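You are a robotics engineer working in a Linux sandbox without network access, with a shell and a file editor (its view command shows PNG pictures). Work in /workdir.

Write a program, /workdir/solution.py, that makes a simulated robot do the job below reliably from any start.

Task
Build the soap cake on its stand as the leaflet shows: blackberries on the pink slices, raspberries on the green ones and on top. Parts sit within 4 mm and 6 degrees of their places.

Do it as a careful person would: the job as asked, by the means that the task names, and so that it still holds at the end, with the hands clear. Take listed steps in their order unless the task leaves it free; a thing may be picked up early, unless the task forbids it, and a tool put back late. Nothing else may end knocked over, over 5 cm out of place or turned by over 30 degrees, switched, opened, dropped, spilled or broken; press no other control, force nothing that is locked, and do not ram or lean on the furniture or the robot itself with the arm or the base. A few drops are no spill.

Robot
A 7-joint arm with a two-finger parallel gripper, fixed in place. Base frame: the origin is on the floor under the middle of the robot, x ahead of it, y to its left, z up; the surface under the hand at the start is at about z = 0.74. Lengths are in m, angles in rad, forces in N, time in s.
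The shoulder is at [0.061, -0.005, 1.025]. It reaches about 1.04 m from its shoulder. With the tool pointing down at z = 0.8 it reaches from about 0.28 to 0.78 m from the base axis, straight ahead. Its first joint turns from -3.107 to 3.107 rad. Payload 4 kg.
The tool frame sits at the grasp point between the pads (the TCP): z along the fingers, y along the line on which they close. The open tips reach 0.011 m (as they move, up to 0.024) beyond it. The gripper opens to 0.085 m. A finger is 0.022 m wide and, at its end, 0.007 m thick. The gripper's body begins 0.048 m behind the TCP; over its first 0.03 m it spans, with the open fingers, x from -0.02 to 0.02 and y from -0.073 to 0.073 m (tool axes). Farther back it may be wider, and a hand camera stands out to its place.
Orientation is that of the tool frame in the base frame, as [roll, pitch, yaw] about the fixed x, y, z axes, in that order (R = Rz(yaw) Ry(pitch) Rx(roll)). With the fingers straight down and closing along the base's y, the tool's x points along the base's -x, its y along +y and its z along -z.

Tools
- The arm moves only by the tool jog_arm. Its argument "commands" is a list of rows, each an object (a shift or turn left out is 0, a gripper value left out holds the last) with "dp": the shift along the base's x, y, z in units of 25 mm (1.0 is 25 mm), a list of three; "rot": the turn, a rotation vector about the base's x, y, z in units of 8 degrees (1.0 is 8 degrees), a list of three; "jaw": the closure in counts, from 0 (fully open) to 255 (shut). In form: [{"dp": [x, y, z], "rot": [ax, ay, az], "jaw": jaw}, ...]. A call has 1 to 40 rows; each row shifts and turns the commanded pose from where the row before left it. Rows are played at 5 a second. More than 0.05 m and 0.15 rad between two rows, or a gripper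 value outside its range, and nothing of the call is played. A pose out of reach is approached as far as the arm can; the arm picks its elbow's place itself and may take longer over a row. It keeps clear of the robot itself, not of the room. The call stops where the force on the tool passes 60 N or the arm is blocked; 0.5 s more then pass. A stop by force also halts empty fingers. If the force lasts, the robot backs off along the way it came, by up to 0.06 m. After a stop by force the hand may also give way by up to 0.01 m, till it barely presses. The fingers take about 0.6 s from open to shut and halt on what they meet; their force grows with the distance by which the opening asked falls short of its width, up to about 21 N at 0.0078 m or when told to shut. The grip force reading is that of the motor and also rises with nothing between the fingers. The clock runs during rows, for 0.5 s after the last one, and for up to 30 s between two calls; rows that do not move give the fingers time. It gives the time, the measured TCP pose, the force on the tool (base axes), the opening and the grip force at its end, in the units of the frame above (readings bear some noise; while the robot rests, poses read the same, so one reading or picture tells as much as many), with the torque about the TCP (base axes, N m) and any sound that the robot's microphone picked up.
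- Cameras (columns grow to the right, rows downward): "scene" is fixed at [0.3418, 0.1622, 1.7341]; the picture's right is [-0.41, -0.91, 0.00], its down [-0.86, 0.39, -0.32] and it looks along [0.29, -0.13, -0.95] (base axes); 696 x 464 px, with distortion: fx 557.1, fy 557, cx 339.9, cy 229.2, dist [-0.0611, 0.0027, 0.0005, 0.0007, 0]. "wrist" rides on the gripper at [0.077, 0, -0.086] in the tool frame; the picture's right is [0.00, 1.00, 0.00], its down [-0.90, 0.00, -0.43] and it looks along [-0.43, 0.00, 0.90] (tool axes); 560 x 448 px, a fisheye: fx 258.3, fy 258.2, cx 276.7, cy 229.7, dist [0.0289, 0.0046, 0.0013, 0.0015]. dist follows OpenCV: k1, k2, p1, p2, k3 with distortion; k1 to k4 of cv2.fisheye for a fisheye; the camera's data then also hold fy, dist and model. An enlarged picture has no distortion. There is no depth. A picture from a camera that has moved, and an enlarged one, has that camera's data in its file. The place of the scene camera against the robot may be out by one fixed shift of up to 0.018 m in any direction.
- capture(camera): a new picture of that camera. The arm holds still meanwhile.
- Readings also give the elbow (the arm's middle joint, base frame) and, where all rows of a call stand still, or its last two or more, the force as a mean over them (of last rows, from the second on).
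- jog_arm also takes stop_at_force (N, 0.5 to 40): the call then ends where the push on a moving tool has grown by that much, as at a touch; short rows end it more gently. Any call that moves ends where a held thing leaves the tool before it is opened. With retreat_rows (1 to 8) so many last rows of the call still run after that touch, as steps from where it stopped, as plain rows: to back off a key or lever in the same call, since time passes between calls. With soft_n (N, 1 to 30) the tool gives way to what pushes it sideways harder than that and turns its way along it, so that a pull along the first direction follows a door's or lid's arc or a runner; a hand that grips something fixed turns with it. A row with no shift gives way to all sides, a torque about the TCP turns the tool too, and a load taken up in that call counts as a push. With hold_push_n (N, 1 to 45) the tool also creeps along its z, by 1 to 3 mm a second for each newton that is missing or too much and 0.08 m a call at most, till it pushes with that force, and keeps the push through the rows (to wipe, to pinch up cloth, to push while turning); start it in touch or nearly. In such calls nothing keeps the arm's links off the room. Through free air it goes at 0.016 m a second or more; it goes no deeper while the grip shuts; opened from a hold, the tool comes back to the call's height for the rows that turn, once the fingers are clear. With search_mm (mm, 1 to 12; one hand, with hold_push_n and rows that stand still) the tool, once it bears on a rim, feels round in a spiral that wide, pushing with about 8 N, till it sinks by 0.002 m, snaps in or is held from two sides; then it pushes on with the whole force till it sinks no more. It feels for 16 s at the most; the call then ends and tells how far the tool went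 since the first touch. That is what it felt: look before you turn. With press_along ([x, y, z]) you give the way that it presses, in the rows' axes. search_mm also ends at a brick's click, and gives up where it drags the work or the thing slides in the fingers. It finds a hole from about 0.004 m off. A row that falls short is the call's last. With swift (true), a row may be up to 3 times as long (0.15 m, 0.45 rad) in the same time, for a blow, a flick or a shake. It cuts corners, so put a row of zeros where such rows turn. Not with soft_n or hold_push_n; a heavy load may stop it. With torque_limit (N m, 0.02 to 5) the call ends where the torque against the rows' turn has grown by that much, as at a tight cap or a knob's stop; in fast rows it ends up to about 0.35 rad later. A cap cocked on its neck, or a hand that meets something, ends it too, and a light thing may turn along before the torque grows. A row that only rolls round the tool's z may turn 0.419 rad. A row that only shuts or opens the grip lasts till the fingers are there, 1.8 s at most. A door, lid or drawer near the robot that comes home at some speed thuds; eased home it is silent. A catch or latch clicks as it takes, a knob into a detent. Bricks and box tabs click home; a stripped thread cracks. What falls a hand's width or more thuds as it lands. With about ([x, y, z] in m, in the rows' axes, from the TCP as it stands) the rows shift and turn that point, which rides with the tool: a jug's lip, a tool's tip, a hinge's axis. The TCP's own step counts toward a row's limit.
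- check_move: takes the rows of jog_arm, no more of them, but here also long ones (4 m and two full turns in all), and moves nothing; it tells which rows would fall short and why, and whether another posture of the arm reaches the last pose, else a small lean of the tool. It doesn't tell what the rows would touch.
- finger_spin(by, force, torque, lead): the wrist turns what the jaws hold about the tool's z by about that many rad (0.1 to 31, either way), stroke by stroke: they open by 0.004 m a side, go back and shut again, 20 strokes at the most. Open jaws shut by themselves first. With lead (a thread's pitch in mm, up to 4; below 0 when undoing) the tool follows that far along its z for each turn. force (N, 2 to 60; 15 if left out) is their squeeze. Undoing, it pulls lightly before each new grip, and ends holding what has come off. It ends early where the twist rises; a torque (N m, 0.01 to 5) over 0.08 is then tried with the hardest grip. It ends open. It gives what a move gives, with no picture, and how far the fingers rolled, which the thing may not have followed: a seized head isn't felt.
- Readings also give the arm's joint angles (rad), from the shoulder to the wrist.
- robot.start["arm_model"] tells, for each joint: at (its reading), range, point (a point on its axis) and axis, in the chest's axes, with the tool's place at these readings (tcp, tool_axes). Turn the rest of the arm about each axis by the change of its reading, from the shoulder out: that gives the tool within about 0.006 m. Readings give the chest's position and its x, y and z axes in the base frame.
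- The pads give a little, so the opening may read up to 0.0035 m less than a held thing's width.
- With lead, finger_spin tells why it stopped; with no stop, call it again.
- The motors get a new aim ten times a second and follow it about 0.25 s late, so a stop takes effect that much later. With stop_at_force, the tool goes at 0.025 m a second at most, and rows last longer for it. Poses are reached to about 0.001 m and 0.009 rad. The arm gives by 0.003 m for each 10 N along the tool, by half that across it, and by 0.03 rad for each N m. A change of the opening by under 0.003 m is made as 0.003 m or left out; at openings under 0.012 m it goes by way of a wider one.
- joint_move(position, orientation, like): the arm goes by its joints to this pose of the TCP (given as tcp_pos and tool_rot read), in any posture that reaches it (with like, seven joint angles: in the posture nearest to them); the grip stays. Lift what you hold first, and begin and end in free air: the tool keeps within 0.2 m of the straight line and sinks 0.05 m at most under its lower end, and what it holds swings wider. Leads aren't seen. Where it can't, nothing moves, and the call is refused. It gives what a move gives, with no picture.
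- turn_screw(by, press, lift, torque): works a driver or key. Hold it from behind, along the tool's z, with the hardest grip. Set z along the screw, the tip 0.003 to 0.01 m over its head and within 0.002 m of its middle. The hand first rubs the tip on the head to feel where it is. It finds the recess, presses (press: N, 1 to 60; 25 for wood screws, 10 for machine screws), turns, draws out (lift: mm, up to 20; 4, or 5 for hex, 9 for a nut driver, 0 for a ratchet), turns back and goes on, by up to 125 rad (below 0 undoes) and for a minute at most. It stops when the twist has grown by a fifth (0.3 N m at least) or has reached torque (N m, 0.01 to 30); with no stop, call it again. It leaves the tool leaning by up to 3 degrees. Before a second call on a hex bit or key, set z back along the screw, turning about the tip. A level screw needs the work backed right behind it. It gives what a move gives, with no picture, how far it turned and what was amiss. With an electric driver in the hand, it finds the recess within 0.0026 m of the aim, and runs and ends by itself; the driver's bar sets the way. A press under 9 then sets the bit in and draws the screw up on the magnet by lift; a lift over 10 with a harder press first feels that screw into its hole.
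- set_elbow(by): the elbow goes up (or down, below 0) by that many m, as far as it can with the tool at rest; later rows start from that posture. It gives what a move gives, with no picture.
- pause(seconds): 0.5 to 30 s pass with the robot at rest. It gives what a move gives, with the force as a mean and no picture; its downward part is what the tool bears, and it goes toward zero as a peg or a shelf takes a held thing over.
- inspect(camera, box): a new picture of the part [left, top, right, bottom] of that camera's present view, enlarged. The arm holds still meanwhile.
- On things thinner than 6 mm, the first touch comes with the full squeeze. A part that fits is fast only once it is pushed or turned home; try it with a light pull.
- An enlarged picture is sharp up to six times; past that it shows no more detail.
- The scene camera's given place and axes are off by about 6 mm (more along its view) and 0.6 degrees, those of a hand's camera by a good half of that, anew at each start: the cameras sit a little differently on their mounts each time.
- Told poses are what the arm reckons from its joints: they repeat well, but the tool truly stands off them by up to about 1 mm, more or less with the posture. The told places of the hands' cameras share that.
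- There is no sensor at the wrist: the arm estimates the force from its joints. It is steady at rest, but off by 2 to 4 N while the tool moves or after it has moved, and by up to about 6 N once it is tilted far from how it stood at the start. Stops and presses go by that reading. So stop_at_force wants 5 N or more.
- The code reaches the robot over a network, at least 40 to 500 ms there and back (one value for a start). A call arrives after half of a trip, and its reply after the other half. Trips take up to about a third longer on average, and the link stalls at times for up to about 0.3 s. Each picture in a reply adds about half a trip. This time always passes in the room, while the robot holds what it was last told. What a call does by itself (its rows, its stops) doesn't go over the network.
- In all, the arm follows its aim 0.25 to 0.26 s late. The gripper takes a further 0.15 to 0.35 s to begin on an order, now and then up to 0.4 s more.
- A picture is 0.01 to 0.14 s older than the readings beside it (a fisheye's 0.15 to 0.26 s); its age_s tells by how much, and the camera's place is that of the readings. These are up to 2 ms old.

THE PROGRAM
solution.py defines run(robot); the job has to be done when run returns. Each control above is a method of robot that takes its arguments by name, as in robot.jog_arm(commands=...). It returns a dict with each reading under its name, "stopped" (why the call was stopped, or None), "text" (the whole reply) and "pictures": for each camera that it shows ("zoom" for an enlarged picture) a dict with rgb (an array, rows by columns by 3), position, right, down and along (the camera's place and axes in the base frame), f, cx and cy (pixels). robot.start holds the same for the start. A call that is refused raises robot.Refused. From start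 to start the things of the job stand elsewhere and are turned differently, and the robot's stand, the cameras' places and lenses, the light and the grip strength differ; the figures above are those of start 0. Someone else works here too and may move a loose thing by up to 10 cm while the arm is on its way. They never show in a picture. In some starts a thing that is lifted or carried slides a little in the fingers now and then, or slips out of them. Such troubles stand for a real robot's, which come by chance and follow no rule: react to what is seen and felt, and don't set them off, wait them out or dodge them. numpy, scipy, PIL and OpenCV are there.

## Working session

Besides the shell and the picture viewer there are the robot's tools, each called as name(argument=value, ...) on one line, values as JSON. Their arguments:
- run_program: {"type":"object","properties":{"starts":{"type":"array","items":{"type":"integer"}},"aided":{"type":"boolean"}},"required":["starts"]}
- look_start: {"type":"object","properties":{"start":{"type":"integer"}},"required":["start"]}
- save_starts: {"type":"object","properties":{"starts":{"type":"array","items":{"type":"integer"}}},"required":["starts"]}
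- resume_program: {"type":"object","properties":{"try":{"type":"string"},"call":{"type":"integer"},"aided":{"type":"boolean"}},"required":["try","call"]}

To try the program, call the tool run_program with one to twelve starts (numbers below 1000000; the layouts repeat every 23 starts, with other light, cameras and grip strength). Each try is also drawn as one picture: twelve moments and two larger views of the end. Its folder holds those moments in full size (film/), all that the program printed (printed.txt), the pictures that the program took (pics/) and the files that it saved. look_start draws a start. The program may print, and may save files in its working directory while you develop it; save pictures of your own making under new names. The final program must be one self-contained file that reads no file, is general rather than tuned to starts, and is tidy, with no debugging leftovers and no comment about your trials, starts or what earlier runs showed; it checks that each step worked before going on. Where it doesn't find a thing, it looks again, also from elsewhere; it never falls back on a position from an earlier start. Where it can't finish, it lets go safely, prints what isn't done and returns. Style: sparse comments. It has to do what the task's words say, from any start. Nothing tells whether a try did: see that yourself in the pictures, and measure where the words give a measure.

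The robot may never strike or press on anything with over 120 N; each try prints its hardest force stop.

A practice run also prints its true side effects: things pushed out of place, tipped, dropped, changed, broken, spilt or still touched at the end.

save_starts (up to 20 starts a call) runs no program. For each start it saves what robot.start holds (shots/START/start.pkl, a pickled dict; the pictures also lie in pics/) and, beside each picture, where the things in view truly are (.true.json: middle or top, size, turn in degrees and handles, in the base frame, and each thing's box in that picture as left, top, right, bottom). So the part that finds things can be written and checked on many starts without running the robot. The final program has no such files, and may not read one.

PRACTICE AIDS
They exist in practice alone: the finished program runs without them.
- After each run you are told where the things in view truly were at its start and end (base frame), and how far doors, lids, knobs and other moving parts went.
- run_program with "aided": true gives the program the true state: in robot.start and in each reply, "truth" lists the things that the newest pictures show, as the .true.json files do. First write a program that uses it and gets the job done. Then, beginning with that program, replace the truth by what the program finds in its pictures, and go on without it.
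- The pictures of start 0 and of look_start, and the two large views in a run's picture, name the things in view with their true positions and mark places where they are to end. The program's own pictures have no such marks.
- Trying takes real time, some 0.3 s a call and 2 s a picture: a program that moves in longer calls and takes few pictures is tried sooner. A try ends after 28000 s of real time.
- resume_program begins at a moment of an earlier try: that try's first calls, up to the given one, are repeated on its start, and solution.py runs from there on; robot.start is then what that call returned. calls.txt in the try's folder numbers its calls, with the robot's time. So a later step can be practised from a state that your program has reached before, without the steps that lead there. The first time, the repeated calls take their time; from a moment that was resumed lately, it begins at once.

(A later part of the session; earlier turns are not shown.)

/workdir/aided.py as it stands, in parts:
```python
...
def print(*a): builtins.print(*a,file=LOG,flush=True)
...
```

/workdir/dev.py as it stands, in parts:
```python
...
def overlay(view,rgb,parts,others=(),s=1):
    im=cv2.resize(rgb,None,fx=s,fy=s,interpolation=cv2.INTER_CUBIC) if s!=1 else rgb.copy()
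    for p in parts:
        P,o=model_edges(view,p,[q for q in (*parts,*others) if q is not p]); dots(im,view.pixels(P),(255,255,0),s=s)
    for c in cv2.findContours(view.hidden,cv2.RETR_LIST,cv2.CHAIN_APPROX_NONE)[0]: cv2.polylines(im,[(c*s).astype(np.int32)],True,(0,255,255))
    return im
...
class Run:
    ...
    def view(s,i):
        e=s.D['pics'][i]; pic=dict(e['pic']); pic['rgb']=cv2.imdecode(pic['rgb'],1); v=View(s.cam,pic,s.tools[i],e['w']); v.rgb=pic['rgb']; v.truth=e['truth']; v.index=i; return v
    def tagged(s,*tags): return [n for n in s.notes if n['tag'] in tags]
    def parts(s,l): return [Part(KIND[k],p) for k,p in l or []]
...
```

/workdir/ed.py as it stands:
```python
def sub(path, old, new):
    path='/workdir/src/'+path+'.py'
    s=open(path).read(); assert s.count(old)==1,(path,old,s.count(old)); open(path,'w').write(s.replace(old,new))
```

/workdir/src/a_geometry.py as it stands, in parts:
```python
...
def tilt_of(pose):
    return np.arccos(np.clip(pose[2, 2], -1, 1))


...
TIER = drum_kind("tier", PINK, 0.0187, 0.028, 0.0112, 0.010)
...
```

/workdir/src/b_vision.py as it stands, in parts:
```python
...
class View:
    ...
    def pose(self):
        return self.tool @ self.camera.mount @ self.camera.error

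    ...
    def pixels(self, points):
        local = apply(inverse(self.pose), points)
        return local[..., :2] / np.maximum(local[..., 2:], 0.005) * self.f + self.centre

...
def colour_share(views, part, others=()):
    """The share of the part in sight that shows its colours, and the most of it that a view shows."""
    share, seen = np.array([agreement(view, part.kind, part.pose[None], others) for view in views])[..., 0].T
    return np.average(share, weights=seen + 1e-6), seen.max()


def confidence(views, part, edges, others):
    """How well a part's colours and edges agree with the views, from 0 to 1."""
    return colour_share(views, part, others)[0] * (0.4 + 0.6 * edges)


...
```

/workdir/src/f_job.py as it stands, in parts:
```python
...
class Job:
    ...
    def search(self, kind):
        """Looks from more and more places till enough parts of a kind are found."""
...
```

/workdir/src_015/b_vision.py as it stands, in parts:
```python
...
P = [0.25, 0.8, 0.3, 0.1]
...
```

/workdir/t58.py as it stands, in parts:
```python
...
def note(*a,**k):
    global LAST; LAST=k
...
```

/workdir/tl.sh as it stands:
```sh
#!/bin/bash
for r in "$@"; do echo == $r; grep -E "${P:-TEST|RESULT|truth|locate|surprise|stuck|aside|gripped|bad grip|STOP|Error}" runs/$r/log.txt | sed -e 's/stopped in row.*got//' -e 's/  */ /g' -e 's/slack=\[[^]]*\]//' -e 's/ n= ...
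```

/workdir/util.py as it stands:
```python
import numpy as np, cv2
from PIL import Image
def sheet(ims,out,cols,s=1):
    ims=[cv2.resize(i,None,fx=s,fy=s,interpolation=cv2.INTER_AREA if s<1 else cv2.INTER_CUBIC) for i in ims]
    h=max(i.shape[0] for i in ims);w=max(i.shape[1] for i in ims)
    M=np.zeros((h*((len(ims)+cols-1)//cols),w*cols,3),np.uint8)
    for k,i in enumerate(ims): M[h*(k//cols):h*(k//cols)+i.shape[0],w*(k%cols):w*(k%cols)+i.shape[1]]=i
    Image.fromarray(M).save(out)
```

run_program(starts=[69,70,71,72,73,74,75,76,77,78,79,80], aided=true)

```text
start 69: the program ran to its end; ended at 806 s after 430 calls; force stops 0; side effects: none; picture: runs/035_start69/film.png
truly, at the start (base frame, m): cake stand middle [0.55, 0.033, 0.766], turned -98.0 degrees; pink cake slice middle [0.532, 0.317, 0.771], turned 90.0 degrees; soap blackberry middle [0.722, 0.343, 0.754], turned -90.0 degrees; green cake slice middle [0.629, 0.317, 0.771], turned 90.0 degrees; big soap raspberry middle [0.722, 0.243, 0.754], turned -90.0 degrees; pink cake slice middle [0.532, -0.29, 0.771], turned -84.0 degrees; soap blackberry middle [0.722, 0.293, 0.754], turned -90.0 degrees; green cake slice middle [0.618, -0.183, 0.771], turned 96.0 degrees; big soap raspberry middle [0.722, 0.193, 0.754], turned -90.0 degrees; pink cake slice middle [0.629, -0.28, 0.771], turned -84.0 degrees; soap blackberry middle [0.708, -0.147, 0.754], turned -84.0 degrees; green cake slice middle [0.522, -0.193, 0.771], turned 96.0 degrees; big soap raspberry middle [0.719, -0.246, 0.754], turned -84.0 degrees; pink cake slice middle [0.629, 0.219, 0.771], turned -90.0 degrees; soap blackberry middle [0.713, -0.197, 0.754], turned -84.0 degrees; green cake slice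 middle [0.532, 0.219, 0.771], turned -90.0 degrees
truly, at the end (base frame, m): cake stand middle [0.55, 0.033, 0.766], turned -98.0 degrees; pink cake slice middle [0.558, 0.088, 0.813], turned 82.0 degrees; soap blackberry middle [0.493, 0.041, 0.844], turned -160.0 degrees; green cake slice middle [0.505, -0.001, 0.813], turned -143.0 degrees; big soap raspberry middle [0.585, -0.013, 0.844], turned -165.0 degrees; pink cake slice middle [0.606, 0.025, 0.813], turned -8.0 degrees; soap blackberry middle [0.542, -0.023, 0.844], turned 175.0 degrees; green cake slice middle [0.594, 0.067, 0.813], turned 37.0 degrees; big soap raspberry middle [0.596, 0.068, 0.844], turned -20.0 degrees; pink cake slice middle [0.494, 0.041, 0.813], turned 172.0 degrees; soap blackberry middle [0.607, 0.025, 0.844], turned -175.0 degrees; green cake slice middle [0.517, 0.079, 0.813], turned 127.0 degrees; big soap raspberry middle [0.515, 0.08, 0.844], turned -96.0 degrees; pink cake slice middle [0.542, -0.022, 0.813], turned -98.0 degrees; soap blackberry middle [0.558, 0.09, 0.844], turned -111.0 degrees; green cake slice middle [0.583, -0.012, 0.813], turned -53.0 degrees
Looking again: the tier is not where it was.
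The cake is built.

start 70: the program ran to its end; ended at 890 s after 463 calls; force stops 0; side effects: none; picture: runs/035_start70/film.png
truly, at the start (base frame, m): cake stand middle [0.56, 0.041, 0.766], turned -91.0 degrees; pink cake slice middle [0.534, 0.314, 0.771], turned 90.0 degrees; soap blackberry middle [0.724, 0.34, 0.754], turned -90.0 degrees; green cake slice middle [0.631, 0.314, 0.771], turned 90.0 degrees; big soap raspberry middle [0.724, 0.24, 0.754], turned -90.0 degrees; pink cake slice middle [0.413, -0.263, 0.771], turned -105.0 degrees; soap blackberry middle [0.724, 0.29, 0.754], turned -90.0 degrees; green cake slice middle [0.531, -0.193, 0.771], turned 75.0 degrees; big soap raspberry middle [0.724, 0.19, 0.754], turned -90.0 degrees; pink cake slice middle [0.507, -0.288, 0.771], turned -105.0 degrees; soap blackberry middle [0.628, -0.192, 0.754], turned -105.0 degrees; green cake slice middle [0.438, -0.169, 0.771], turned 75.0 degrees; big soap raspberry middle [0.603, -0.288, 0.754], turned -105.0 degrees; pink cake slice middle [0.631, 0.216, 0.771], turned -90.0 degrees; soap blackberry middle [0.615, -0.24, 0.754], turned -105.0 degrees; green cake slice middle [0.534, 0.216, 0.771], turned -90.0 degrees
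truly, at the end (base frame, m): cake stand middle [0.56, 0.041, 0.766], turned -91.0 degrees; pink cake slice middle [0.561, 0.097, 0.813], turned 89.0 degrees; soap blackberry middle [0.503, 0.041, 0.844], turned -132.0 degrees; green cake slice middle [0.521, 0.082, 0.813], turned 134.0 degrees; big soap raspberry middle [0.519, 0.003, 0.844], turned -47.0 degrees; pink cake slice middle [0.504, 0.042, 0.813], turned 179.0 degrees; soap blackberry middle [0.56, -0.016, 0.844], turned -79.0 degrees; green cake slice middle [0.601, 0.08, 0.813], turned 44.0 degrees; big soap raspberry middle [0.52, 0.082, 0.844], turned 115.0 degrees; pink cake slice middle [0.616, 0.04, 0.813], turned -1.0 degrees; soap blackberry middle [0.617, 0.039, 0.844], turned -139.0 degrees; green cake slice middle [0.6, 0.0, 0.813], turned -46.0 degrees; big soap raspberry middle [0.604, 0.081, 0.844], turned -23.0 degrees; pink cake slice middle [0.559, -0.015, 0.813], turned -91.0 degrees; soap blackberry middle [0.561, 0.098, 0.844], turned 26.0 degrees; green cake slice middle [0.519, 0.002, 0.813], turned -136.0 degrees
Looking again: the blackberry is not where it was.
The cake is built.

start 71: the program ran to its end; ended at 739 s after 448 calls; force stops 0; side effects: none; picture: runs/035_start71/film.png
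truly, at the start (base frame, m): cake stand middle [0.598, 0.02, 0.766], turned -90.0 degrees; pink cake slice middle [0.504, 0.323, 0.771], turned 90.0 degrees; soap blackberry middle [0.694, 0.349, 0.754], turned -90.0 degrees; green cake slice middle [0.601, 0.323, 0.771], turned 90.0 degrees; big soap raspberry middle [0.694, 0.249, 0.754], turned -90.0 degrees; pink cake slice middle [0.475, -0.286, 0.771], turned -89.0 degrees; soap blackberry middle [0.694, 0.299, 0.754], turned -90.0 degrees; green cake slice middle [0.57, -0.187, 0.771], turned 91.0 degrees; big soap raspberry middle [0.694, 0.199, 0.754], turned -90.0 degrees; pink cake slice middle [0.572, -0.284, 0.771], turned -89.0 degrees; soap blackberry middle [0.662, -0.159, 0.754], turned -89.0 degrees; green cake slice middle [0.473, -0.189, 0.771], turned 91.0 degrees; big soap raspberry middle [0.664, -0.259, 0.754], turned -89.0 degrees; pink cake slice middle [0.601, 0.225, 0.771], turned -90.0 degrees; soap blackberry middle [0.663, -0.209, 0.754], turned -89.0 degrees; green cake slice middle [0.504, 0.225, 0.771], turned -90.0 degrees
truly, at the end (base frame, m): cake stand middle [0.598, 0.02, 0.766], turned -90.0 degrees; pink cake slice middle [0.597, 0.077, 0.813], turned 90.0 degrees; soap blackberry middle [0.54, 0.021, 0.844], turned -153.0 degrees; green cake slice middle [0.558, 0.06, 0.813], turned 135.0 degrees; big soap raspberry middle [0.557, 0.06, 0.844], turned -114.0 degrees; pink cake slice middle [0.542, 0.02, 0.813], turned -180.0 degrees; soap blackberry middle [0.655, 0.021, 0.844], turned -117.0 degrees; green cake slice middle [0.638, 0.06, 0.813], turned 45.0 degrees; big soap raspberry middle [0.639, 0.061, 0.844], turned -144.0 degrees; pink cake slice middle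 [0.598, -0.035, 0.813], turned -90.0 degrees; soap blackberry middle [0.598, 0.077, 0.844], turned 33.0 degrees; green cake slice middle [0.559, -0.02, 0.813], turned -135.0 degrees; big soap raspberry middle [0.639, -0.02, 0.844], turned -16.0 degrees; pink cake slice middle [0.654, 0.021, 0.813], turned 0.0 degrees; soap blackberry middle [0.597, -0.036, 0.844], turned -71.0 degrees; green cake slice middle [0.638, -0.019, 0.813], turned -45.0 degrees
The cake is built.

start 72: the program ran to its end; ended at 832 s after 457 calls; force stops 0; side effects: none; picture: runs/035_start72/film.png
truly, at the start (base frame, m): cake stand middle [0.594, 0.13, 0.766], turned -90.0 degrees; pink cake slice middle [0.489, 0.42, 0.771], turned 85.0 degrees; soap blackberry middle [0.68, 0.429, 0.754], turned -95.0 degrees; green cake slice middle [0.585, 0.411, 0.771], turned 85.0 degrees; big soap raspberry middle [0.671, 0.329, 0.754], turned -95.0 degrees; pink cake slice middle [0.518, -0.143, 0.771], turned -92.0 degrees; soap blackberry middle [0.676, 0.379, 0.754], turned -95.0 degrees; green cake slice middle [0.618, -0.049, 0.771], turned 88.0 degrees; big soap raspberry middle [0.667, 0.28, 0.754], turned -95.0 degrees; pink cake slice middle [0.615, -0.147, 0.771], turned -92.0 degrees; soap blackberry middle [0.712, -0.027, 0.754], turned -92.0 degrees; green cake slice middle [0.522, -0.045, 0.771], turned 88.0 degrees; big soap raspberry middle [0.708, -0.127, 0.754], turned -92.0 degrees; pink cake slice middle [0.576, 0.314, 0.771], turned -95.0 degrees; soap blackberry middle [0.71, -0.077, 0.754], turned -92.0 degrees; green cake slice middle [0.48, 0.323, 0.771], turned -95.0 degrees
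truly, at the end (base frame, m): cake stand middle [0.594, 0.13, 0.766], turned -90.0 degrees; pink cake slice middle [0.594, 0.186, 0.813], turned 89.0 degrees; soap blackberry middle [0.537, 0.131, 0.844], turned 163.0 degrees; green cake slice middle [0.555, 0.091, 0.813], turned -136.0 degrees; big soap raspberry middle [0.636, 0.17, 0.844], turned -67.0 degrees; pink cake slice middle [0.538, 0.131, 0.813], turned 180.0 degrees; soap blackberry middle [0.651, 0.13, 0.844], turned -154.0 degrees; green cake slice middle [0.634, 0.17, 0.813], turned 45.0 degrees; big soap raspberry middle [0.554, 0.171, 0.844], turned -150.0 degrees; pink cake slice middle [0.651, 0.13, 0.813], turned 0.0 degrees; soap blackberry middle [0.594, 0.187, 0.844], turned -120.0 degrees; green cake slice middle [0.555, 0.17, 0.813], turned 135.0 degrees; big soap raspberry middle [0.634, 0.09, 0.844], turned -33.0 degrees; pink cake slice middle [0.594, 0.074, 0.813], turned -91.0 degrees; soap blackberry middle [0.594, 0.073, 0.844], turned 26.0 degrees; green cake slice middle [0.634, 0.091, 0.813], turned -45.0 degrees
The cake is built.

start 73: the program ran to its end; ended at 738 s after 442 calls; force stops 0; side effects: none; picture: runs/035_start73/film.png
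truly, at the start (base frame, m): cake stand middle [0.558, 0.027, 0.766], turned -93.0 degrees; pink cake slice middle [0.51, 0.302, 0.771], turned 96.0 degrees; soap blackberry middle [0.696, 0.346, 0.754], turned -84.0 degrees; green cake slice middle [0.606, 0.311, 0.771], turned 96.0 degrees; big soap raspberry middle [0.706, 0.247, 0.754], turned -84.0 degrees; pink cake slice middle [0.471, -0.26, 0.771], turned -100.0 degrees; soap blackberry middle [0.701, 0.296, 0.754], turned -84.0 degrees; green cake slice middle [0.583, -0.181, 0.771], turned 80.0 degrees; big soap raspberry middle [0.711, 0.197, 0.754], turned -84.0 degrees; pink cake slice middle [0.566, -0.277, 0.771], turned -100.0 degrees; soap blackberry middle [0.679, -0.172, 0.754], turned -100.0 degrees; green cake slice middle [0.488, -0.164, 0.771], turned 80.0 degrees; big soap raspberry middle [0.662, -0.27, 0.754], turned -100.0 degrees; pink cake slice middle [0.616, 0.214, 0.771], turned -84.0 degrees; soap blackberry middle [0.671, -0.221, 0.754], turned -100.0 degrees; green cake slice middle [0.519, 0.205, 0.771], turned -84.0 degrees
truly, at the end (base frame, m): cake stand middle [0.558, 0.027, 0.766], turned -93.0 degrees; pink cake slice middle [0.561, 0.082, 0.813], turned 86.0 degrees; soap blackberry middle [0.5, 0.031, 0.844], turned -154.0 degrees; green cake slice middle [0.521, 0.069, 0.813], turned 132.0 degrees; big soap raspberry middle [0.515, -0.011, 0.844], turned -52.0 degrees; pink cake slice middle [0.502, 0.031, 0.813], turned 177.0 degrees; soap blackberry middle [0.554, -0.029, 0.844], turned 158.0 degrees; green cake slice middle [0.6, 0.065, 0.813], turned 41.0 degrees; big soap raspberry middle [0.52, 0.069, 0.844], turned 164.0 degrees; pink cake slice middle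 [0.614, 0.023, 0.813], turned -3.0 degrees; soap blackberry middle [0.615, 0.023, 0.844], turned -8.0 degrees; green cake slice middle [0.516, -0.01, 0.813], turned -138.0 degrees; big soap raspberry middle [0.601, 0.065, 0.844], turned -13.0 degrees; pink cake slice middle [0.554, -0.029, 0.813], turned -93.0 degrees; soap blackberry middle [0.561, 0.083, 0.844], turned 10.0 degrees; green cake slice middle [0.595, -0.015, 0.813], turned -49.0 degrees
The cake is built.

start 74: the program ran to its end; ended at 752 s after 442 calls; force stops 0; side effects: none; picture: runs/035_start74/film.png
truly, at the start (base frame, m): cake stand middle [0.573, 0.144, 0.766], turned -88.0 degrees; pink cake slice middle [0.465, 0.417, 0.771], turned 89.0 degrees; soap blackberry middle [0.655, 0.441, 0.754], turned -91.0 degrees; green cake slice middle [0.562, 0.416, 0.771], turned 89.0 degrees; big soap raspberry middle [0.653, 0.341, 0.754], turned -91.0 degrees; pink cake slice middle [0.522, -0.179, 0.771], turned -92.0 degrees; soap blackberry middle [0.654, 0.391, 0.754], turned -91.0 degrees; green cake slice middle [0.623, -0.085, 0.771], turned 88.0 degrees; big soap raspberry middle [0.653, 0.291, 0.754], turned -91.0 degrees; pink cake slice middle [0.619, -0.183, 0.771], turned -92.0 degrees; soap blackberry middle [0.717, -0.063, 0.754], turned -92.0 degrees; green cake slice middle [0.526, -0.081, 0.771], turned 88.0 degrees; big soap raspberry middle [0.713, -0.163, 0.754], turned -92.0 degrees; pink cake slice middle [0.56, 0.319, 0.771], turned -91.0 degrees; soap blackberry middle [0.715, -0.113, 0.754], turned -92.0 degrees; green cake slice middle [0.463, 0.32, 0.771], turned -91.0 degrees
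truly, at the end (base frame, m): cake stand middle [0.573, 0.144, 0.766], turned -88.0 degrees; pink cake slice middle [0.572, 0.2, 0.813], turned 92.0 degrees; soap blackberry middle [0.516, 0.143, 0.844], turned -177.0 degrees; green cake slice middle [0.535, 0.102, 0.813], turned -133.0 degrees; big soap raspberry middle [0.533, 0.102, 0.844], turned -106.0 degrees; pink cake slice middle [0.517, 0.142, 0.813], turned -178.0 degrees; soap blackberry middle [0.63, 0.147, 0.844], turned -147.0 degrees; green cake slice middle [0.533, 0.182, 0.813], turned 137.0 degrees; big soap raspberry middle [0.616, 0.106, 0.844], turned -166.0 degrees; pink cake slice middle [0.63, 0.146, 0.813], turned 2.0 degrees; soap blackberry middle [0.571, 0.202, 0.844], turned -117.0 degrees; green cake slice middle [0.611, 0.185, 0.813], turned 46.0 degrees; big soap raspberry middle [0.612, 0.187, 0.844], turned 26.0 degrees; pink cake slice middle [0.575, 0.088, 0.813], turned -88.0 degrees; soap blackberry middle [0.575, 0.087, 0.844], turned 31.0 degrees; green cake slice middle [0.615, 0.106, 0.813], turned -43.0 degrees
The cake is built.

start 75: the program ran to its end; ended at 897 s after 455 calls; force stops 0; side effects: none; picture: runs/035_start75/film.png
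truly, at the start (base frame, m): cake stand middle [0.605, 0.03, 0.766], turned -90.0 degrees; pink cake slice middle [0.534, 0.314, 0.771], turned 90.0 degrees; soap blackberry middle [0.724, 0.34, 0.754], turned -90.0 degrees; green cake slice middle [0.631, 0.314, 0.771], turned 90.0 degrees; big soap raspberry middle [0.724, 0.24, 0.754], turned -90.0 degrees; pink cake slice middle [0.506, -0.257, 0.771], turned -93.0 degrees; soap blackberry middle [0.724, 0.29, 0.754], turned -90.0 degrees; green cake slice middle [0.608, -0.164, 0.771], turned 87.0 degrees; big soap raspberry middle [0.724, 0.19, 0.754], turned -90.0 degrees; pink cake slice middle [0.603, -0.262, 0.771], turned -93.0 degrees; soap blackberry middle [0.702, -0.143, 0.754], turned -93.0 degrees; green cake slice middle [0.511, -0.159, 0.771], turned 87.0 degrees; big soap raspberry middle [0.697, -0.243, 0.754], turned -93.0 degrees; pink cake slice middle [0.631, 0.216, 0.771], turned -90.0 degrees; soap blackberry middle [0.7, -0.193, 0.754], turned -93.0 degrees; green cake slice middle [0.534, 0.216, 0.771], turned -90.0 degrees
truly, at the end (base frame, m): cake stand middle [0.605, 0.03, 0.766], turned -90.0 degrees; pink cake slice middle [0.605, 0.086, 0.813], turned 90.0 degrees; soap blackberry middle [0.548, 0.029, 0.844], turned -153.0 degrees; green cake slice middle [0.566, -0.01, 0.813], turned -135.0 degrees; big soap raspberry middle [0.647, 0.07, 0.844], turned -68.0 degrees; pink cake slice middle [0.55, 0.03, 0.813], turned -179.0 degrees; soap blackberry middle [0.663, 0.03, 0.844], turned -88.0 degrees; green cake slice middle [0.645, 0.07, 0.813], turned 45.0 degrees; big soap raspberry middle [0.647, -0.011, 0.844], turned -2.0 degrees; pink cake slice middle [0.606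, -0.026, 0.813], turned -90.0 degrees; soap blackberry middle [0.605, 0.088, 0.844], turned -111.0 degrees; green cake slice middle [0.566, 0.069, 0.813], turned 135.0 degrees; big soap raspberry middle [0.564, 0.069, 0.844], turned -172.0 degrees; pink cake slice middle [0.661, 0.03, 0.813], turned 0.0 degrees; soap blackberry middle [0.606, -0.029, 0.844], turned 151.0 degrees; green cake slice middle [0.646, -0.01, 0.813], turned -44.0 degrees
Looking again: the blackberry is not where it was.
The cake is built.

start 76: the program ran to its end; ended at 745 s after 445 calls; force stops 0; side effects: none; picture: runs/035_start76/film.png
truly, at the start (base frame, m): cake stand middle [0.547, 0.036, 0.766], turned -95.0 degrees; pink cake slice middle [0.534, 0.314, 0.771], turned 90.0 degrees; soap blackberry middle [0.724, 0.34, 0.754], turned -90.0 degrees; green cake slice middle [0.631, 0.314, 0.771], turned 90.0 degrees; big soap raspberry middle [0.724, 0.24, 0.754], turned -90.0 degrees; pink cake slice middle [0.445, -0.328, 0.771], turned -66.0 degrees; soap blackberry middle [0.724, 0.29, 0.754], turned -90.0 degrees; green cake slice middle [0.494, -0.199, 0.771], turned 114.0 degrees; big soap raspberry middle [0.724, 0.19, 0.754], turned -90.0 degrees; pink cake slice middle [0.534, -0.288, 0.771], turned -66.0 degrees; soap blackberry middle [0.568, -0.137, 0.754], turned -66.0 degrees; green cake slice middle [0.405, -0.239, 0.771], turned 114.0 degrees; big soap raspberry middle [0.609, -0.228, 0.754], turned -66.0 degrees; pink cake slice middle [0.631, 0.216, 0.771], turned -90.0 degrees; soap blackberry middle [0.588, -0.183, 0.754], turned -66.0 degrees; green cake slice middle [0.534, 0.216, 0.771], turned -90.0 degrees
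truly, at the end (base frame, m): cake stand middle [0.547, 0.036, 0.766], turned -95.0 degrees; pink cake slice middle [0.552, 0.092, 0.813], turned 85.0 degrees; soap blackberry middle [0.49, 0.04, 0.844], turned -139.0 degrees; green cake slice middle [0.59, 0.072, 0.813], turned 40.0 degrees; big soap raspberry middle [0.502, 0.0, 0.844], turned -54.0 degrees; pink cake slice middle [0.491, 0.041, 0.813], turned 174.0 degrees; soap blackberry middle [0.541, -0.02, 0.844], turned 177.0 degrees; green cake slice middle [0.511, 0.08, 0.813], turned 129.0 degrees; big soap raspberry middle [0.51, 0.08, 0.844], turned 170.0 degrees; pink cake slice middle [0.602, 0.031, 0.813], turned -5.0 degrees; soap blackberry middle [0.551, 0.092, 0.844], turned 37.0 degrees; green cake slice middle [0.503, 0.0, 0.813], turned -141.0 degrees; big soap raspberry middle [0.591, 0.073, 0.844], turned 28.0 degrees; pink cake slice middle [0.541, -0.02, 0.813], turned -95.0 degrees; soap blackberry middle [0.604, 0.032, 0.844], turned 1.0 degrees; green cake slice middle [0.582, -0.008, 0.813], turned -50.0 degrees
The cake is built.

start 77: the program ran to its end; ended at 1164 s after 671 calls; force stops 0; side effects: none; picture: runs/035_start77/film.png
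truly, at the start (base frame, m): cake stand middle [0.628, -0.012, 0.766], turned -96.0 degrees; pink cake slice middle [0.553, 0.269, 0.771], turned 89.0 degrees; soap blackberry middle [0.744, 0.292, 0.754], turned -91.0 degrees; green cake slice middle [0.65, 0.267, 0.771], turned 89.0 degrees; big soap raspberry middle [0.742, 0.192, 0.754], turned -91.0 degrees; pink cake slice middle [0.461, -0.322, 0.771], turned -100.0 degrees; soap blackberry middle [0.743, 0.242, 0.754], turned -91.0 degrees; green cake slice middle [0.573, -0.243, 0.771], turned 80.0 degrees; big soap raspberry middle [0.741, 0.142, 0.754], turned -91.0 degrees; pink cake slice middle [0.556, -0.339, 0.771], turned -100.0 degrees; soap blackberry middle [0.669, -0.233, 0.754], turned -100.0 degrees; green cake slice middle [0.477, -0.226, 0.771], turned 80.0 degrees; big soap raspberry middle [0.652, -0.331, 0.754], turned -100.0 degrees; pink cake slice middle [0.649, 0.17, 0.771], turned -91.0 degrees; soap blackberry middle [0.66, -0.282, 0.754], turned -100.0 degrees; green cake slice middle [0.552, 0.171, 0.771], turned -91.0 degrees
truly, at the end (base frame, m): cake stand middle [0.628, -0.012, 0.766], turned -96.0 degrees; pink cake slice middle [0.633, 0.044, 0.813], turned 84.0 degrees; soap blackberry middle [0.622, -0.069, 0.844], turned -167.0 degrees; green cake slice middle [0.663, -0.055, 0.813], turned -51.0 degrees; big soap raspberry middle [0.673, 0.025, 0.844], turned -87.0 degrees; pink cake slice middle [0.572, -0.006, 0.813], turned 174.0 degrees; soap blackberry middle [0.684, -0.018, 0.844], turned -78.0 degrees; green cake slice middle [0.672, 0.024, 0.813], turned 39.0 degrees; big soap raspberry middle [0.585, -0.047, 0.844], turned -119.0 degrees; pink cake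 slice middle [0.622, -0.068, 0.813], turned -96.0 degrees; soap blackberry middle [0.634, 0.044, 0.844], turned 42.0 degrees; green cake slice middle [0.592, 0.032, 0.813], turned 128.0 degrees; big soap raspberry middle [0.591, 0.031, 0.844], turned -165.0 degrees; pink cake slice middle [0.683, -0.018, 0.813], turned -6.0 degrees; soap blackberry middle [0.57, -0.006, 0.844], turned -5.0 degrees; green cake slice middle [0.584, -0.047, 0.813], turned -141.0 degrees
Looking again: the green slice slipped out of the fingers.
Looking again: the raspberry is not held well.
The cake is built.

start 78: the program ran to its end; ended at 932 s after 498 calls; force stops 0; side effects: none; picture: runs/035_start78/film.png
truly, at the start (base frame, m): cake stand middle [0.599, 0.024, 0.766], turned -87.0 degrees; pink cake slice middle [0.485, 0.308, 0.771], turned 90.0 degrees; soap blackberry middle [0.675, 0.336, 0.754], turned -90.0 degrees; green cake slice middle [0.582, 0.309, 0.771], turned 90.0 degrees; big soap raspberry middle [0.675, 0.236, 0.754], turned -90.0 degrees; pink cake slice middle [0.509, -0.289, 0.771], turned -86.0 degrees; soap blackberry middle [0.675, 0.286, 0.754], turned -90.0 degrees; green cake slice middle [0.599, -0.184, 0.771], turned 94.0 degrees; big soap raspberry middle [0.676, 0.186, 0.754], turned -90.0 degrees; pink cake slice middle [0.606, -0.281, 0.771], turned -86.0 degrees; soap blackberry middle [0.69, -0.151, 0.754], turned -86.0 degrees; green cake slice middle [0.502, -0.191, 0.771], turned 94.0 degrees; big soap raspberry middle [0.697, -0.251, 0.754], turned -86.0 degrees; pink cake slice middle [0.582, 0.211, 0.771], turned -90.0 degrees; soap blackberry middle [0.693, -0.201, 0.754], turned -86.0 degrees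; green cake slice middle [0.485, 0.211, 0.771], turned -90.0 degrees
truly, at the end (base frame, m): cake stand middle [0.599, 0.024, 0.766], turned -87.0 degrees; pink cake slice middle [0.597, 0.08, 0.813], turned 93.0 degrees; soap blackberry middle [0.655, 0.027, 0.844], turned 166.0 degrees; green cake slice middle [0.637, 0.065, 0.813], turned 48.0 degrees; big soap raspberry middle [0.642, -0.014, 0.844], turned -134.0 degrees; pink cake slice middle [0.655, 0.026, 0.813], turned 3.0 degrees; soap blackberry middle [0.542, 0.021, 0.844], turned -154.0 degrees; green cake slice middle [0.557, 0.062, 0.813], turned 138.0 degrees; big soap raspberry middle [0.638, 0.065, 0.844], turned 162.0 degrees; pink cake slice middle [0.602, -0.032, 0.813], turned -87.0 degrees; soap blackberry middle [0.602, -0.034, 0.844], turned -60.0 degrees; green cake slice middle [0.641, -0.014, 0.813], turned -42.0 degrees; big soap raspberry middle [0.561, -0.019, 0.844], turned -150.0 degrees; pink cake slice middle [0.543, 0.021, 0.813], turned -177.0 degrees; soap blackberry middle [0.597, 0.08, 0.844], turned 74.0 degrees; green cake slice middle [0.562, -0.019, 0.813], turned -132.0 degrees
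The cake is built.

start 79: the program ran to its end; ended at 789 s after 429 calls; force stops 0; side effects: none; picture: runs/035_start79/film.png
truly, at the start (base frame, m): cake stand middle [0.555, 0.025, 0.766], turned 88.0 degrees; pink cake slice middle [0.524, 0.307, 0.771], turned 90.0 degrees; soap blackberry middle [0.714, 0.334, 0.754], turned -90.0 degrees; green cake slice middle [0.621, 0.307, 0.771], turned 90.0 degrees; big soap raspberry middle [0.714, 0.234, 0.754], turned -90.0 degrees; pink cake slice middle [0.501, -0.298, 0.771], turned -89.0 degrees; soap blackberry middle [0.714, 0.284, 0.754], turned -90.0 degrees; green cake slice middle [0.596, -0.199, 0.771], turned 91.0 degrees; big soap raspberry middle [0.714, 0.184, 0.754], turned -90.0 degrees; pink cake slice middle [0.598, -0.296, 0.771], turned -89.0 degrees; soap blackberry middle [0.689, -0.171, 0.754], turned -89.0 degrees; green cake slice middle [0.499, -0.201, 0.771], turned 91.0 degrees; big soap raspberry middle [0.69, -0.271, 0.754], turned -89.0 degrees; pink cake slice middle [0.621, 0.209, 0.771], turned -90.0 degrees; soap blackberry middle [0.69, -0.221, 0.754], turned -89.0 degrees; green cake slice middle [0.524, 0.209, 0.771], turned -90.0 degrees
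truly, at the end (base frame, m): cake stand middle [0.555, 0.025, 0.766], turned 88.0 degrees; pink cake slice middle [0.557, 0.082, 0.813], turned 86.0 degrees; soap blackberry middle [0.499, 0.028, 0.844], turned 180.0 degrees; green cake slice middle [0.517, 0.068, 0.813], turned 132.0 degrees; big soap raspberry middle [0.512, -0.012, 0.844], turned -49.0 degrees; pink cake slice middle [0.498, 0.028, 0.813], turned 177.0 degrees; soap blackberry middle [0.551, -0.032, 0.844], turned -43.0 degrees; green cake slice middle [0.597, 0.064, 0.813], turned 42.0 degrees; big soap raspberry middle [0.598, 0.065, 0.844], turned -161.0 degrees; pink cake slice middle [0.611, 0.023, 0.813], turned -3.0 degrees; soap blackberry middle [0.611, 0.023, 0.844], turned 12.0 degrees; green cake slice middle [0.513, -0.012, 0.813], turned -138.0 degrees; big soap raspberry middle [0.593, -0.016, 0.844], turned 139.0 degrees; pink cake slice middle [0.552, -0.031, 0.813], turned -93.0 degrees; soap blackberry middle [0.558, 0.084, 0.844], turned -148.0 degrees; green cake slice middle [0.592, -0.015, 0.813], turned -48.0 degrees
The cake is built.

start 80: the program ran to its end; ended at 781 s after 451 calls; force stops 0; side effects: none; picture: runs/035_start80/film.png
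truly, at the start (base frame, m): cake stand middle [0.585, 0.033, 0.766], turned -97.0 degrees; pink cake slice middle [0.518, 0.317, 0.771], turned 92.0 degrees; soap blackberry middle [0.707, 0.35, 0.754], turned -88.0 degrees; green cake slice middle [0.614, 0.32, 0.771], turned 92.0 degrees; big soap raspberry middle [0.71, 0.25, 0.754], turned -88.0 degrees; pink cake slice middle [0.523, -0.271, 0.771], turned -91.0 degrees; soap blackberry middle [0.708, 0.3, 0.754], turned -88.0 degrees; green cake slice middle [0.622, -0.176, 0.771], turned 89.0 degrees; big soap raspberry middle [0.712, 0.2, 0.754], turned -88.0 degrees; pink cake slice middle [0.62, -0.273, 0.771], turned -91.0 degrees; soap blackberry middle [0.716, -0.152, 0.754], turned -91.0 degrees; green cake slice middle [0.526, -0.173, 0.771], turned 89.0 degrees; big soap raspberry middle [0.714, -0.252, 0.754], turned -91.0 degrees; pink cake slice middle [0.618, 0.223, 0.771], turned -88.0 degrees; soap blackberry middle [0.715, -0.202, 0.754], turned -91.0 degrees; green cake slice middle [0.521, 0.219, 0.771], turned -88.0 degrees
truly, at the end (base frame, m): cake stand middle [0.585, 0.033, 0.766], turned -97.0 degrees; pink cake slice middle [0.592, 0.089, 0.813], turned 83.0 degrees; soap blackberry middle [0.529, 0.04, 0.844], turned -166.0 degrees; green cake slice middle [0.62, -0.011, 0.813], turned -52.0 degrees; big soap raspberry middle [0.631, 0.068, 0.844], turned -72.0 degrees; pink cake slice middle [0.53, 0.04, 0.813], turned 173.0 degrees; soap blackberry middle [0.579, -0.024, 0.844], turned -167.0 degrees; green cake slice middle [0.63, 0.067, 0.813], turned 38.0 degrees; big soap raspberry middle [0.622, -0.012, 0.844], turned 157.0 degrees; pink cake slice middle [0.641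, 0.026, 0.813], turned -7.0 degrees; soap blackberry middle [0.593, 0.091, 0.844], turned -117.0 degrees; green cake slice middle [0.551, 0.077, 0.813], turned 128.0 degrees; big soap raspberry middle [0.552, 0.077, 0.844], turned -76.0 degrees; pink cake slice middle [0.579, -0.023, 0.813], turned -97.0 degrees; soap blackberry middle [0.643, 0.025, 0.844], turned -171.0 degrees; green cake slice middle [0.54, -0.001, 0.813], turned -142.0 degrees
Looking again: the green slice slipped out of the fingers.
The cake is built.
```

```bash
cd /workdir; python score.py $(ls runs | grep ^035) | cut -c1-120; P="RESULT|locate|surprise|stuck|aside|bad grip|STOP|Error|foot|misplaced|drag" ./tl.sh 035_start77 035_start78
```

```text
035_start69 slice n=8 1.5mm 0deg berry n=7 1.5mm 0deg | own n 19 max 0.6 top [0.3, 0.6, 0.23] | The cake is built.
035_start70 slice n=8 1.3mm 0deg berry n=7 2.9mm 0deg | own n 19 max 0.62 top [0.15, 0.38, 0.32] | The cake is built.
035_start71 slice n=8 1.4mm 0deg berry n=7 1.6mm 0deg | own n 19 max 0.81 top [0.1, 0.81, 0.32] | The cake is built.
035_start72 slice n=8 1.0mm 1deg berry n=7 1.7mm 0deg | own n 19 max 0.77 top [0.13, 0.77, 0.3] | The cake is built.
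035_start73 slice n=8 1.1mm 1deg berry n=7 1.6mm 0deg | own n 19 max 0.49 top [0.15, 0.49, 0.46] | The cake is built.
035_start74 slice n=8 1.1mm 1deg berry n=7 1.6mm 0deg | own n 19 max 0.71 top [0.1, 0.71, 0.32] | The cake is built.
035_start75 slice n=8 1.5mm 1deg berry n=7 2.1mm 0deg | own n 19 max 0.53 top [0.25, 0.42, 0.32] | The cake is built.
035_start76 slice n=8 1.5mm 1deg berry n=7 1.5mm 0deg | own n 19 max 0.69 top [0.15, 0.45, 0.69] | The cake is built.
035_start77 slice n=8 0.9mm 1deg berry n=7 1.8mm 0deg | own n 19 max 0.73 top [0.21, 0.73, 0.04] | The cake is built.
035_start78 slice n=8 1.5mm 0deg berry n=7 1.7mm 0deg | own n 19 max 0.49 top [0.22, 0.49, 0.31] | The cake is built.
035_start79 slice n=8 2.1mm 2deg berry n=7 2.4mm 0deg | own n 19 max 0.73 top [0.27, 0.73, 0.14] | The cake is built.
035_start80 slice n=8 1.0mm 0deg berry n=7 2.5mm 0deg | own n 19 max 0.5 top [0.19, 0.47, 0.33] | The cake is built.
== 035_start77
c127 STOP|c127 !the slipped out of the fingers|c197 aside [500, -245, 770.2] tilt=0.08251|c231 drag [594, -130, 767.0] shift=[-50.0 0.0 0.0]|c234 STOP|c265 locate v67 [547, -131, 766.5] match=0.96 tilt=0.27|c457 misplaced v122 raspberry [592, 30, 848.2] used=1.30|c471 foot v125 raspberry [593, 30, 845.3] rough=0.64 weight=0.70 n=5 yaw=12|c480 misplaced v130 raspberry [592, 30, 847.5] used=1.17|c492 foot v133 raspberry [592, 31, 845.4] rough=0.69 weight=0.70 n=5 yaw=88|c502 bad grip opening=0.0164 |c504 !the raspberry is not held well|c518 locate v142 raspberry [592, 30, 844.2] match=0.97 tilt=0|c532 foot v145 raspberry [591, 30, 842.3] rough=0.65 weight=0.71 n=5 yaw=17|c614 aside raspberry [500, -245, 753.3] tilt=0.14|c641 foot v177 raspberry [499, -243, 752.6] rough=0.77 weight=0.71 n=5 yaw=|
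== 035_start78
c146 aside [500, 223, 770.7] tilt=0.24|c179 aside [500, 224, 770.7] tilt=0.21|
```

```bash
cd /workdir && cat > t59.py <<'E'
from dev import *
ims=[]
for run in sys.argv[1:]:
    R=Run(run); M=[n for n in R.tagged('measure') if n['parts'][0][0]=='tier' and n['values']['n']==3]
    print(run,' | '.join(f"{n['values']['miss']} t{np.degrees(tilt_of(n['parts'][0][1])):.1f} e{n['values']['edges']:.2f}" for n in M))
    if run[-2:] in ('71','72'):
        n=M[-1]; P=R.parts(n['parts']); T=[q for q in R.parts(n['cake']) if q.kind is not TIER]
        for k in range(3):
            v=R.view(n['view']+k); im=overlay(v,v.rgb,P,T,s=3); c=(v.pixels(P[0].middle)*3).astype(int); h=200
            ims.append(np.pad(im,((h,h),(h,h),(0,0)))[c[1]:c[1]+2*h,c[0]:c[0]+2*h])
cv2.imwrite('v.png',np.vstack([np.hstack(ims[:3]),np.hstack(ims[3:])])[...,::-1])
E
python t59.py $(ls runs | grep ^035); grep -n -E "^c(44[0-9]|45[0-7]) .*(rasp|put|gripped)" runs/035_start77/log.txt | sed -e 's/  */ /g' | cut -c1-150 | head -20
```

```text
035_start69 [ 0.3 -0.4 -1.3] t0.4 e0.85 | [ 0.5 -0.3 -1.4] t0.4 e0.85 | [ 0.3 -0.4 -0.9] t0.3 e0.87 | [ 0.7 -0.6 -2.3] t0.7 e0.85
035_start70 [-0.2 -0.3 -0.6] t0.3 e0.88 | [-0.2 -0.5 -0.5] t0.3 e0.83 | [-0.1 -0.3 -0.6] t0.1 e0.85 | [-0.3 -0.2 -1.5] t0.4 e0.85
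035_start71 [-1. -0. -2.] t0.5 e0.88 | [-1.  -0.5 -1.9] t0.3 e0.87 | [-0.9 -0.3 -1.8] t0.3 e0.88 | [-0.9 -0.4 -3.1] t0.1 e0.90
035_start72 [-0.2 -0.6 -1.9] t0.2 e0.91 | [ 0.  -0.5 -1.6] t0.2 e0.88 | [ 0.1 -0.5 -1.6] t0.4 e0.91 | [-0.2 -0.5 -3. ] t0.3 e0.92
035_start73 [ 0.2  0.2 -1.3] t0.3 e0.92 | [ 0.5 -0.3 -1.3] t0.2 e0.95 | [ 0.4 -0.1 -1.4] t0.3 e0.91 | [ 0.6 -0.6 -1.8] t0.4 e0.95
035_start74 [ 0.6 -0.3 -1. ] t0.6 e0.84 | [ 0.6 -0.3 -1.2] t0.3 e0.78 | [ 0.7 -0.4 -1. ] t0.4 e0.83 | [ 1.  -0.7 -2.6] t0.5 e0.80
035_start75 [-0.6 -0.2 -0.7] t0.3 e0.91 | [-0.4 -0.4 -0.8] t0.7 e0.86 | [-0.2 -0.2 -0.8] t1.0 e0.90 | [-0.2 -0.1 -1.6] t0.7 e0.89
035_start76 [ 0.3  0.1 -1.3] t0.1 e0.90 | [ 0.4  0.2 -1.1] t0.3 e0.92 | [ 0.5 -0.2 -1. ] t0.3 e0.94 | [ 0.3  0.2 -1.7] t0.4 e0.87
035_start77 [-0.1  0.4 -1.5] t0.3 e0.84 | [-0.   0.3 -1.4] t0.4 e0.84 | [ 0.3  0.2 -1.5] t0.2 e0.83 | [-0.2  0.4 -1.5] t0.6 e0.83 | [-0.1  0.3 -1.4] t0.4 e0.81 | [-0.1  0.4 -1.5] t0.3 e0.86 | [-0.   0.5 -2.9] t0.3 e0.91
035_start78 [ 0.3 -0.  -1.3] t0.7 e0.89 | [ 0.4 -0.2 -1.3] t0.6 e0.89 | [ 0.3 -0.3 -1.3] t0.5 e0.87 | [ 0.4 -0.4 -1.9] t0.4 e0.87
035_start79 [-0.7 -0.5 -1.2] t0.2 e0.85 | [-0.5 -0.3 -1.5] t0.2 e0.84 | [-0.5 -0.4 -1.3] t0.1 e0.87 | [-0.5 -0.3 -2.9] t0.3 e0.84
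035_start80 [ 1.2 -1.  -0.6] t0.4 e0.92 | [ 1.2 -0.6 -0.6] t0.2 e0.94 | [ 1.3 -1.  -0.7] t0.6 e0.93 | [ 1.1 -0.6 -1.3] t0.5 e0.90
220:c440 gripped opening=0.0208 slack=[-1.0 -0.2 0.2] lean=1.49e-08
221:c442 held v120 raspberry [592.1, 31.4, 865.0] shift=[-2.5 -0.0 0.0]
223:c445 put short=[0.1 0.7 -0.6] entry=3.97
225:c448 measure v121 raspberry [589.8, 30.5, 843.5] n=1 edges=0.97 share=0.96 seen=1.00 miss=[0.5 3.2 0.0] used=0.80
241:c457 measure v122 raspberry [592.2, 30.0, 848.2] n=3 edges=0.93 share=0.96 seen=1.00 miss=[-1.5 2.0 4.6] used=1.30
242:c457 misplaced v122 raspberry [592.2, 30.0, 848.2] used=1.30
```

View /workdir/v.png

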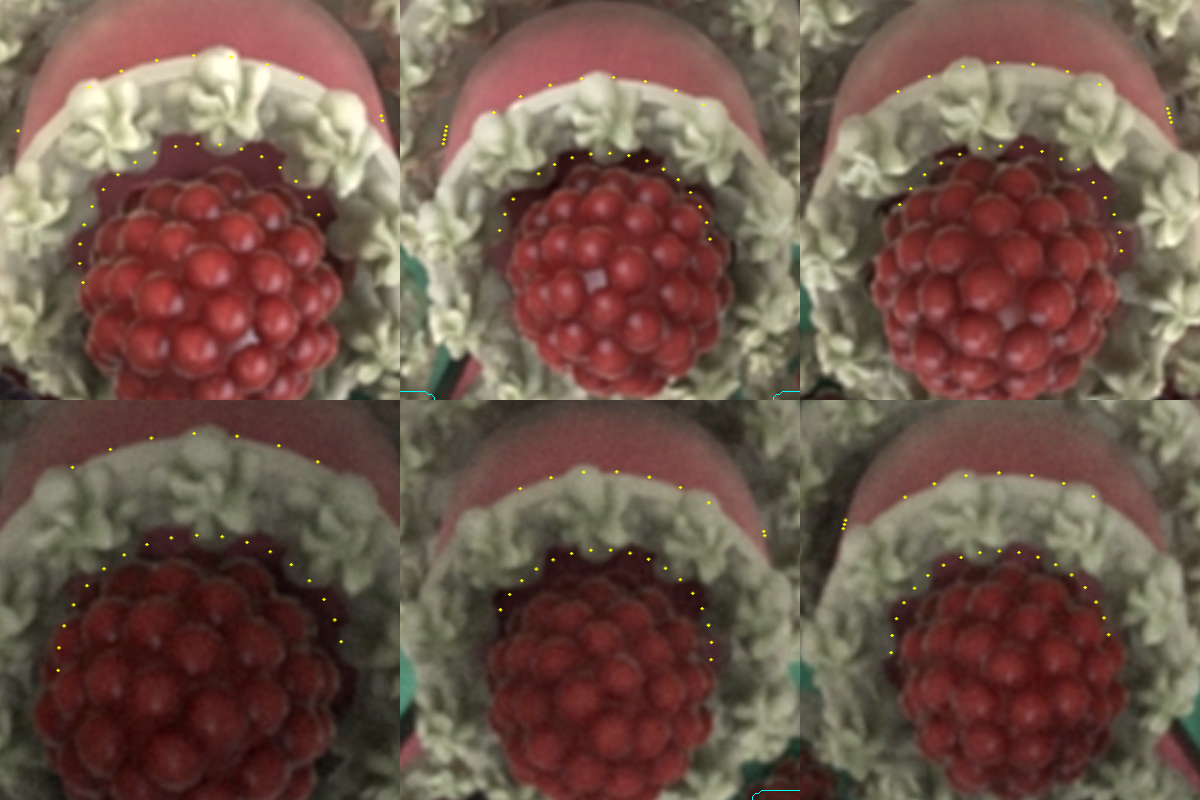

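```bash
cd /workdir && cat > t60.py <<'E'
import re,glob,numpy as np
rows=[]
for f in sorted(glob.glob('runs/02[78]*/log.txt')+glob.glob('runs/03[45]*/log.txt')):
    L=open(f).read().split('\n'); last=None; lean=0
    for i,l in enumerate(L):
        m=re.search(r'gripped.*lean=(\S+)',l)
        if m: lean=float(m[1]); last=None
        m=re.search(r' held +v(\d+) (\w+berry) .*shift=\[(.*?)\]',l)
        if m:
            s=np.array(m[3].split(),float); d=np.sign(s[0])*np.linalg.norm(s)
            if last is None: last=[f[5:-8],m[1],m[2],d,lean]
            else: last.append(d)
        if last and ' aside ' in l: rows.append(last+['aside']); last=None
        m=re.search(r' measure +v\d+ \w+berry .*n=1 .*miss=\[(.*?)\]',l)
        if m and last: rows.append(last+[np.linalg.norm(np.array(m[1].split(),float)).round(1)]); last=None
d=np.array([r[3] for r in rows]); print(len(d)); print(dict(zip(*[x.tolist() for x in np.unique((d*2).round()/2,return_counts=True)])))
for r in rows:
    if abs(r[3])>1.9 or (r[-1]!='aside' and r[-1]>2.2): print(*[round(float(x),1) if isinstance(x,float) else x for x in r])
E
python t60.py
```

```text
244
{-7.0: 1, -6.0: 1, -5.5: 1, -4.5: 1, -4.0: 1, -3.0: 1, -2.5: 1, -1.5: 7, -1.0: 10, -0.5: 31, 0.0: 90, 0.5: 84, 1.0: 4, 1.5: 2, 2.0: 2, 4.5: 3, 6.5: 2, 7.5: 2}
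028_start27 109 blackberry 4.5 0.0 4.5 4.5 aside
028_start27 164 raspberry -0.5 0.5 2.3
028_start34 151 raspberry 4.5 0.3 4.5 4.5 aside
034_start47 101 blackberry -4.0 0.3 -3.4 -3.4 aside
034_start48 121 raspberry -6.0 0.1 0.0 1.1
034_start52 134 raspberry 6.5 0.3 -1.0 1.3
034_start54 147 raspberry 7.5 0.3 0.0 0.7
034_start55 106 blackberry 2.0 0.1 1.2
034_start55 137 raspberry -5.5 0.1 0.0 0.6
034_start56 77 blackberry 0.0 0.0 2.3
034_start56 92 blackberry -3.0 0.3 -2.5 0.8
034_start57 108 raspberry 4.5 0.1 4.0 4.0 aside
035_start71 121 raspberry -4.6 0.1 0.0 1.3
035_start75 129 raspberry 6.5 0.3 0.0 1.1
035_start76 121 raspberry 2.0 0.6 2.7
035_start77 120 raspberry -2.5 0.0 3.2
035_start77 171 raspberry 7.5 0.3 -4.0 -3.4 aside
035_start78 137 raspberry -7.0 0.1 0.0 1.1
```

```bash
cd /workdir && cat > e2.py <<'E'
from ed import sub
sub('f_job','(np.linalg.norm(shift) > 0.0027)','(np.linalg.norm(shift) > 0.0018)')
sub('f_job','''        share, seen = colour_share(views, part, others)  # dbg
''','''        share, seen = colour_share(views, part, others)  # dbg
''')
sub('f_job','''        hidden = colour_share(views, part, others)[1] < 0.15
        return part if hidden or confidence(views, part, edges, others) > 0.45 else None
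''','''        hidden = colour_share(views, part, others)[1] < 0.15
        if not hidden and confidence(views, part, edges, others) < 0.45:
            return None
        part.pose[2, 3] = max(part.pose[2, 3], place.pose[2, 3])
        return part
''')
E
python e2.py; cat > mkfinal.py <<'E'
import glob,re,sys,ast
out=[]
for f in sorted(glob.glob('/workdir/src/[a-y]_*.py')):
    for l in open(f).read().split('\n')[:-1]:
        if re.match(r'\s*note\(',l) or l.endswith('# dbg'): continue
        out.append(l)
s='\n'.join(out).rstrip()+'\n'
open(sys.argv[1],'w').write(s)
tree=ast.parse(s)
for i,l in enumerate(s.split('\n')):
    if len(l)>110: print('long',i+1,len(l),l.strip()[:60])
words=re.findall(r'\w+',s)
for n in ast.walk(tree):
    names=[n.name] if isinstance(n,(ast.FunctionDef,ast.ClassDef)) else [n.id] if isinstance(n,ast.Name) and isinstance(n.ctx,ast.Store) else [n.attr] if isinstance(n,ast.Attribute) and isinstance(n.ctx,ast.Store) else []
    for k in names:
        if words.count(k)<2 and k not in('_','run'): print('unused',k,n.lineno)
for fn in ast.walk(tree):
    if isinstance(fn,ast.FunctionDef):
        st={n.id for n in ast.walk(fn) if isinstance(n,ast.Name) and isinstance(n.ctx,ast.Store)}|{a.arg for a in fn.args.args}
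        ld={n.id for n in ast.walk(fn) if isinstance(n,ast.Name) and isinstance(n.ctx,ast.Load)}
        if st-ld-{'_','self'}: print('unused local',fn.name,st-ld-{'_','self'})
print(len(s.split('\n')),'lines; note left:',s.count('note('))
E
python mkfinal.py tmp/final.py
```

```text
long 597 112 pixels, step = view.pixels(points + shifts[:, None]), 0.001 
long 958 113 alike = LIKENESS[thing.kind.spots[:, 6].astype(int)].max(0, 
long 1107 113 return max((span - 0.6) / 0.108, (0.45 - span) / 0.15, abs(b
long 1195 112 """A tool pose, leaning back toward the robot, that shows th
long 1197 111 tool = shifted(tool, point - apply(tool @ self.camera.mount,
long 1575 120 part = best_fit(views, kind, [part.pose @ frame(z * UP) for 
1936 lines; note left: 0
```

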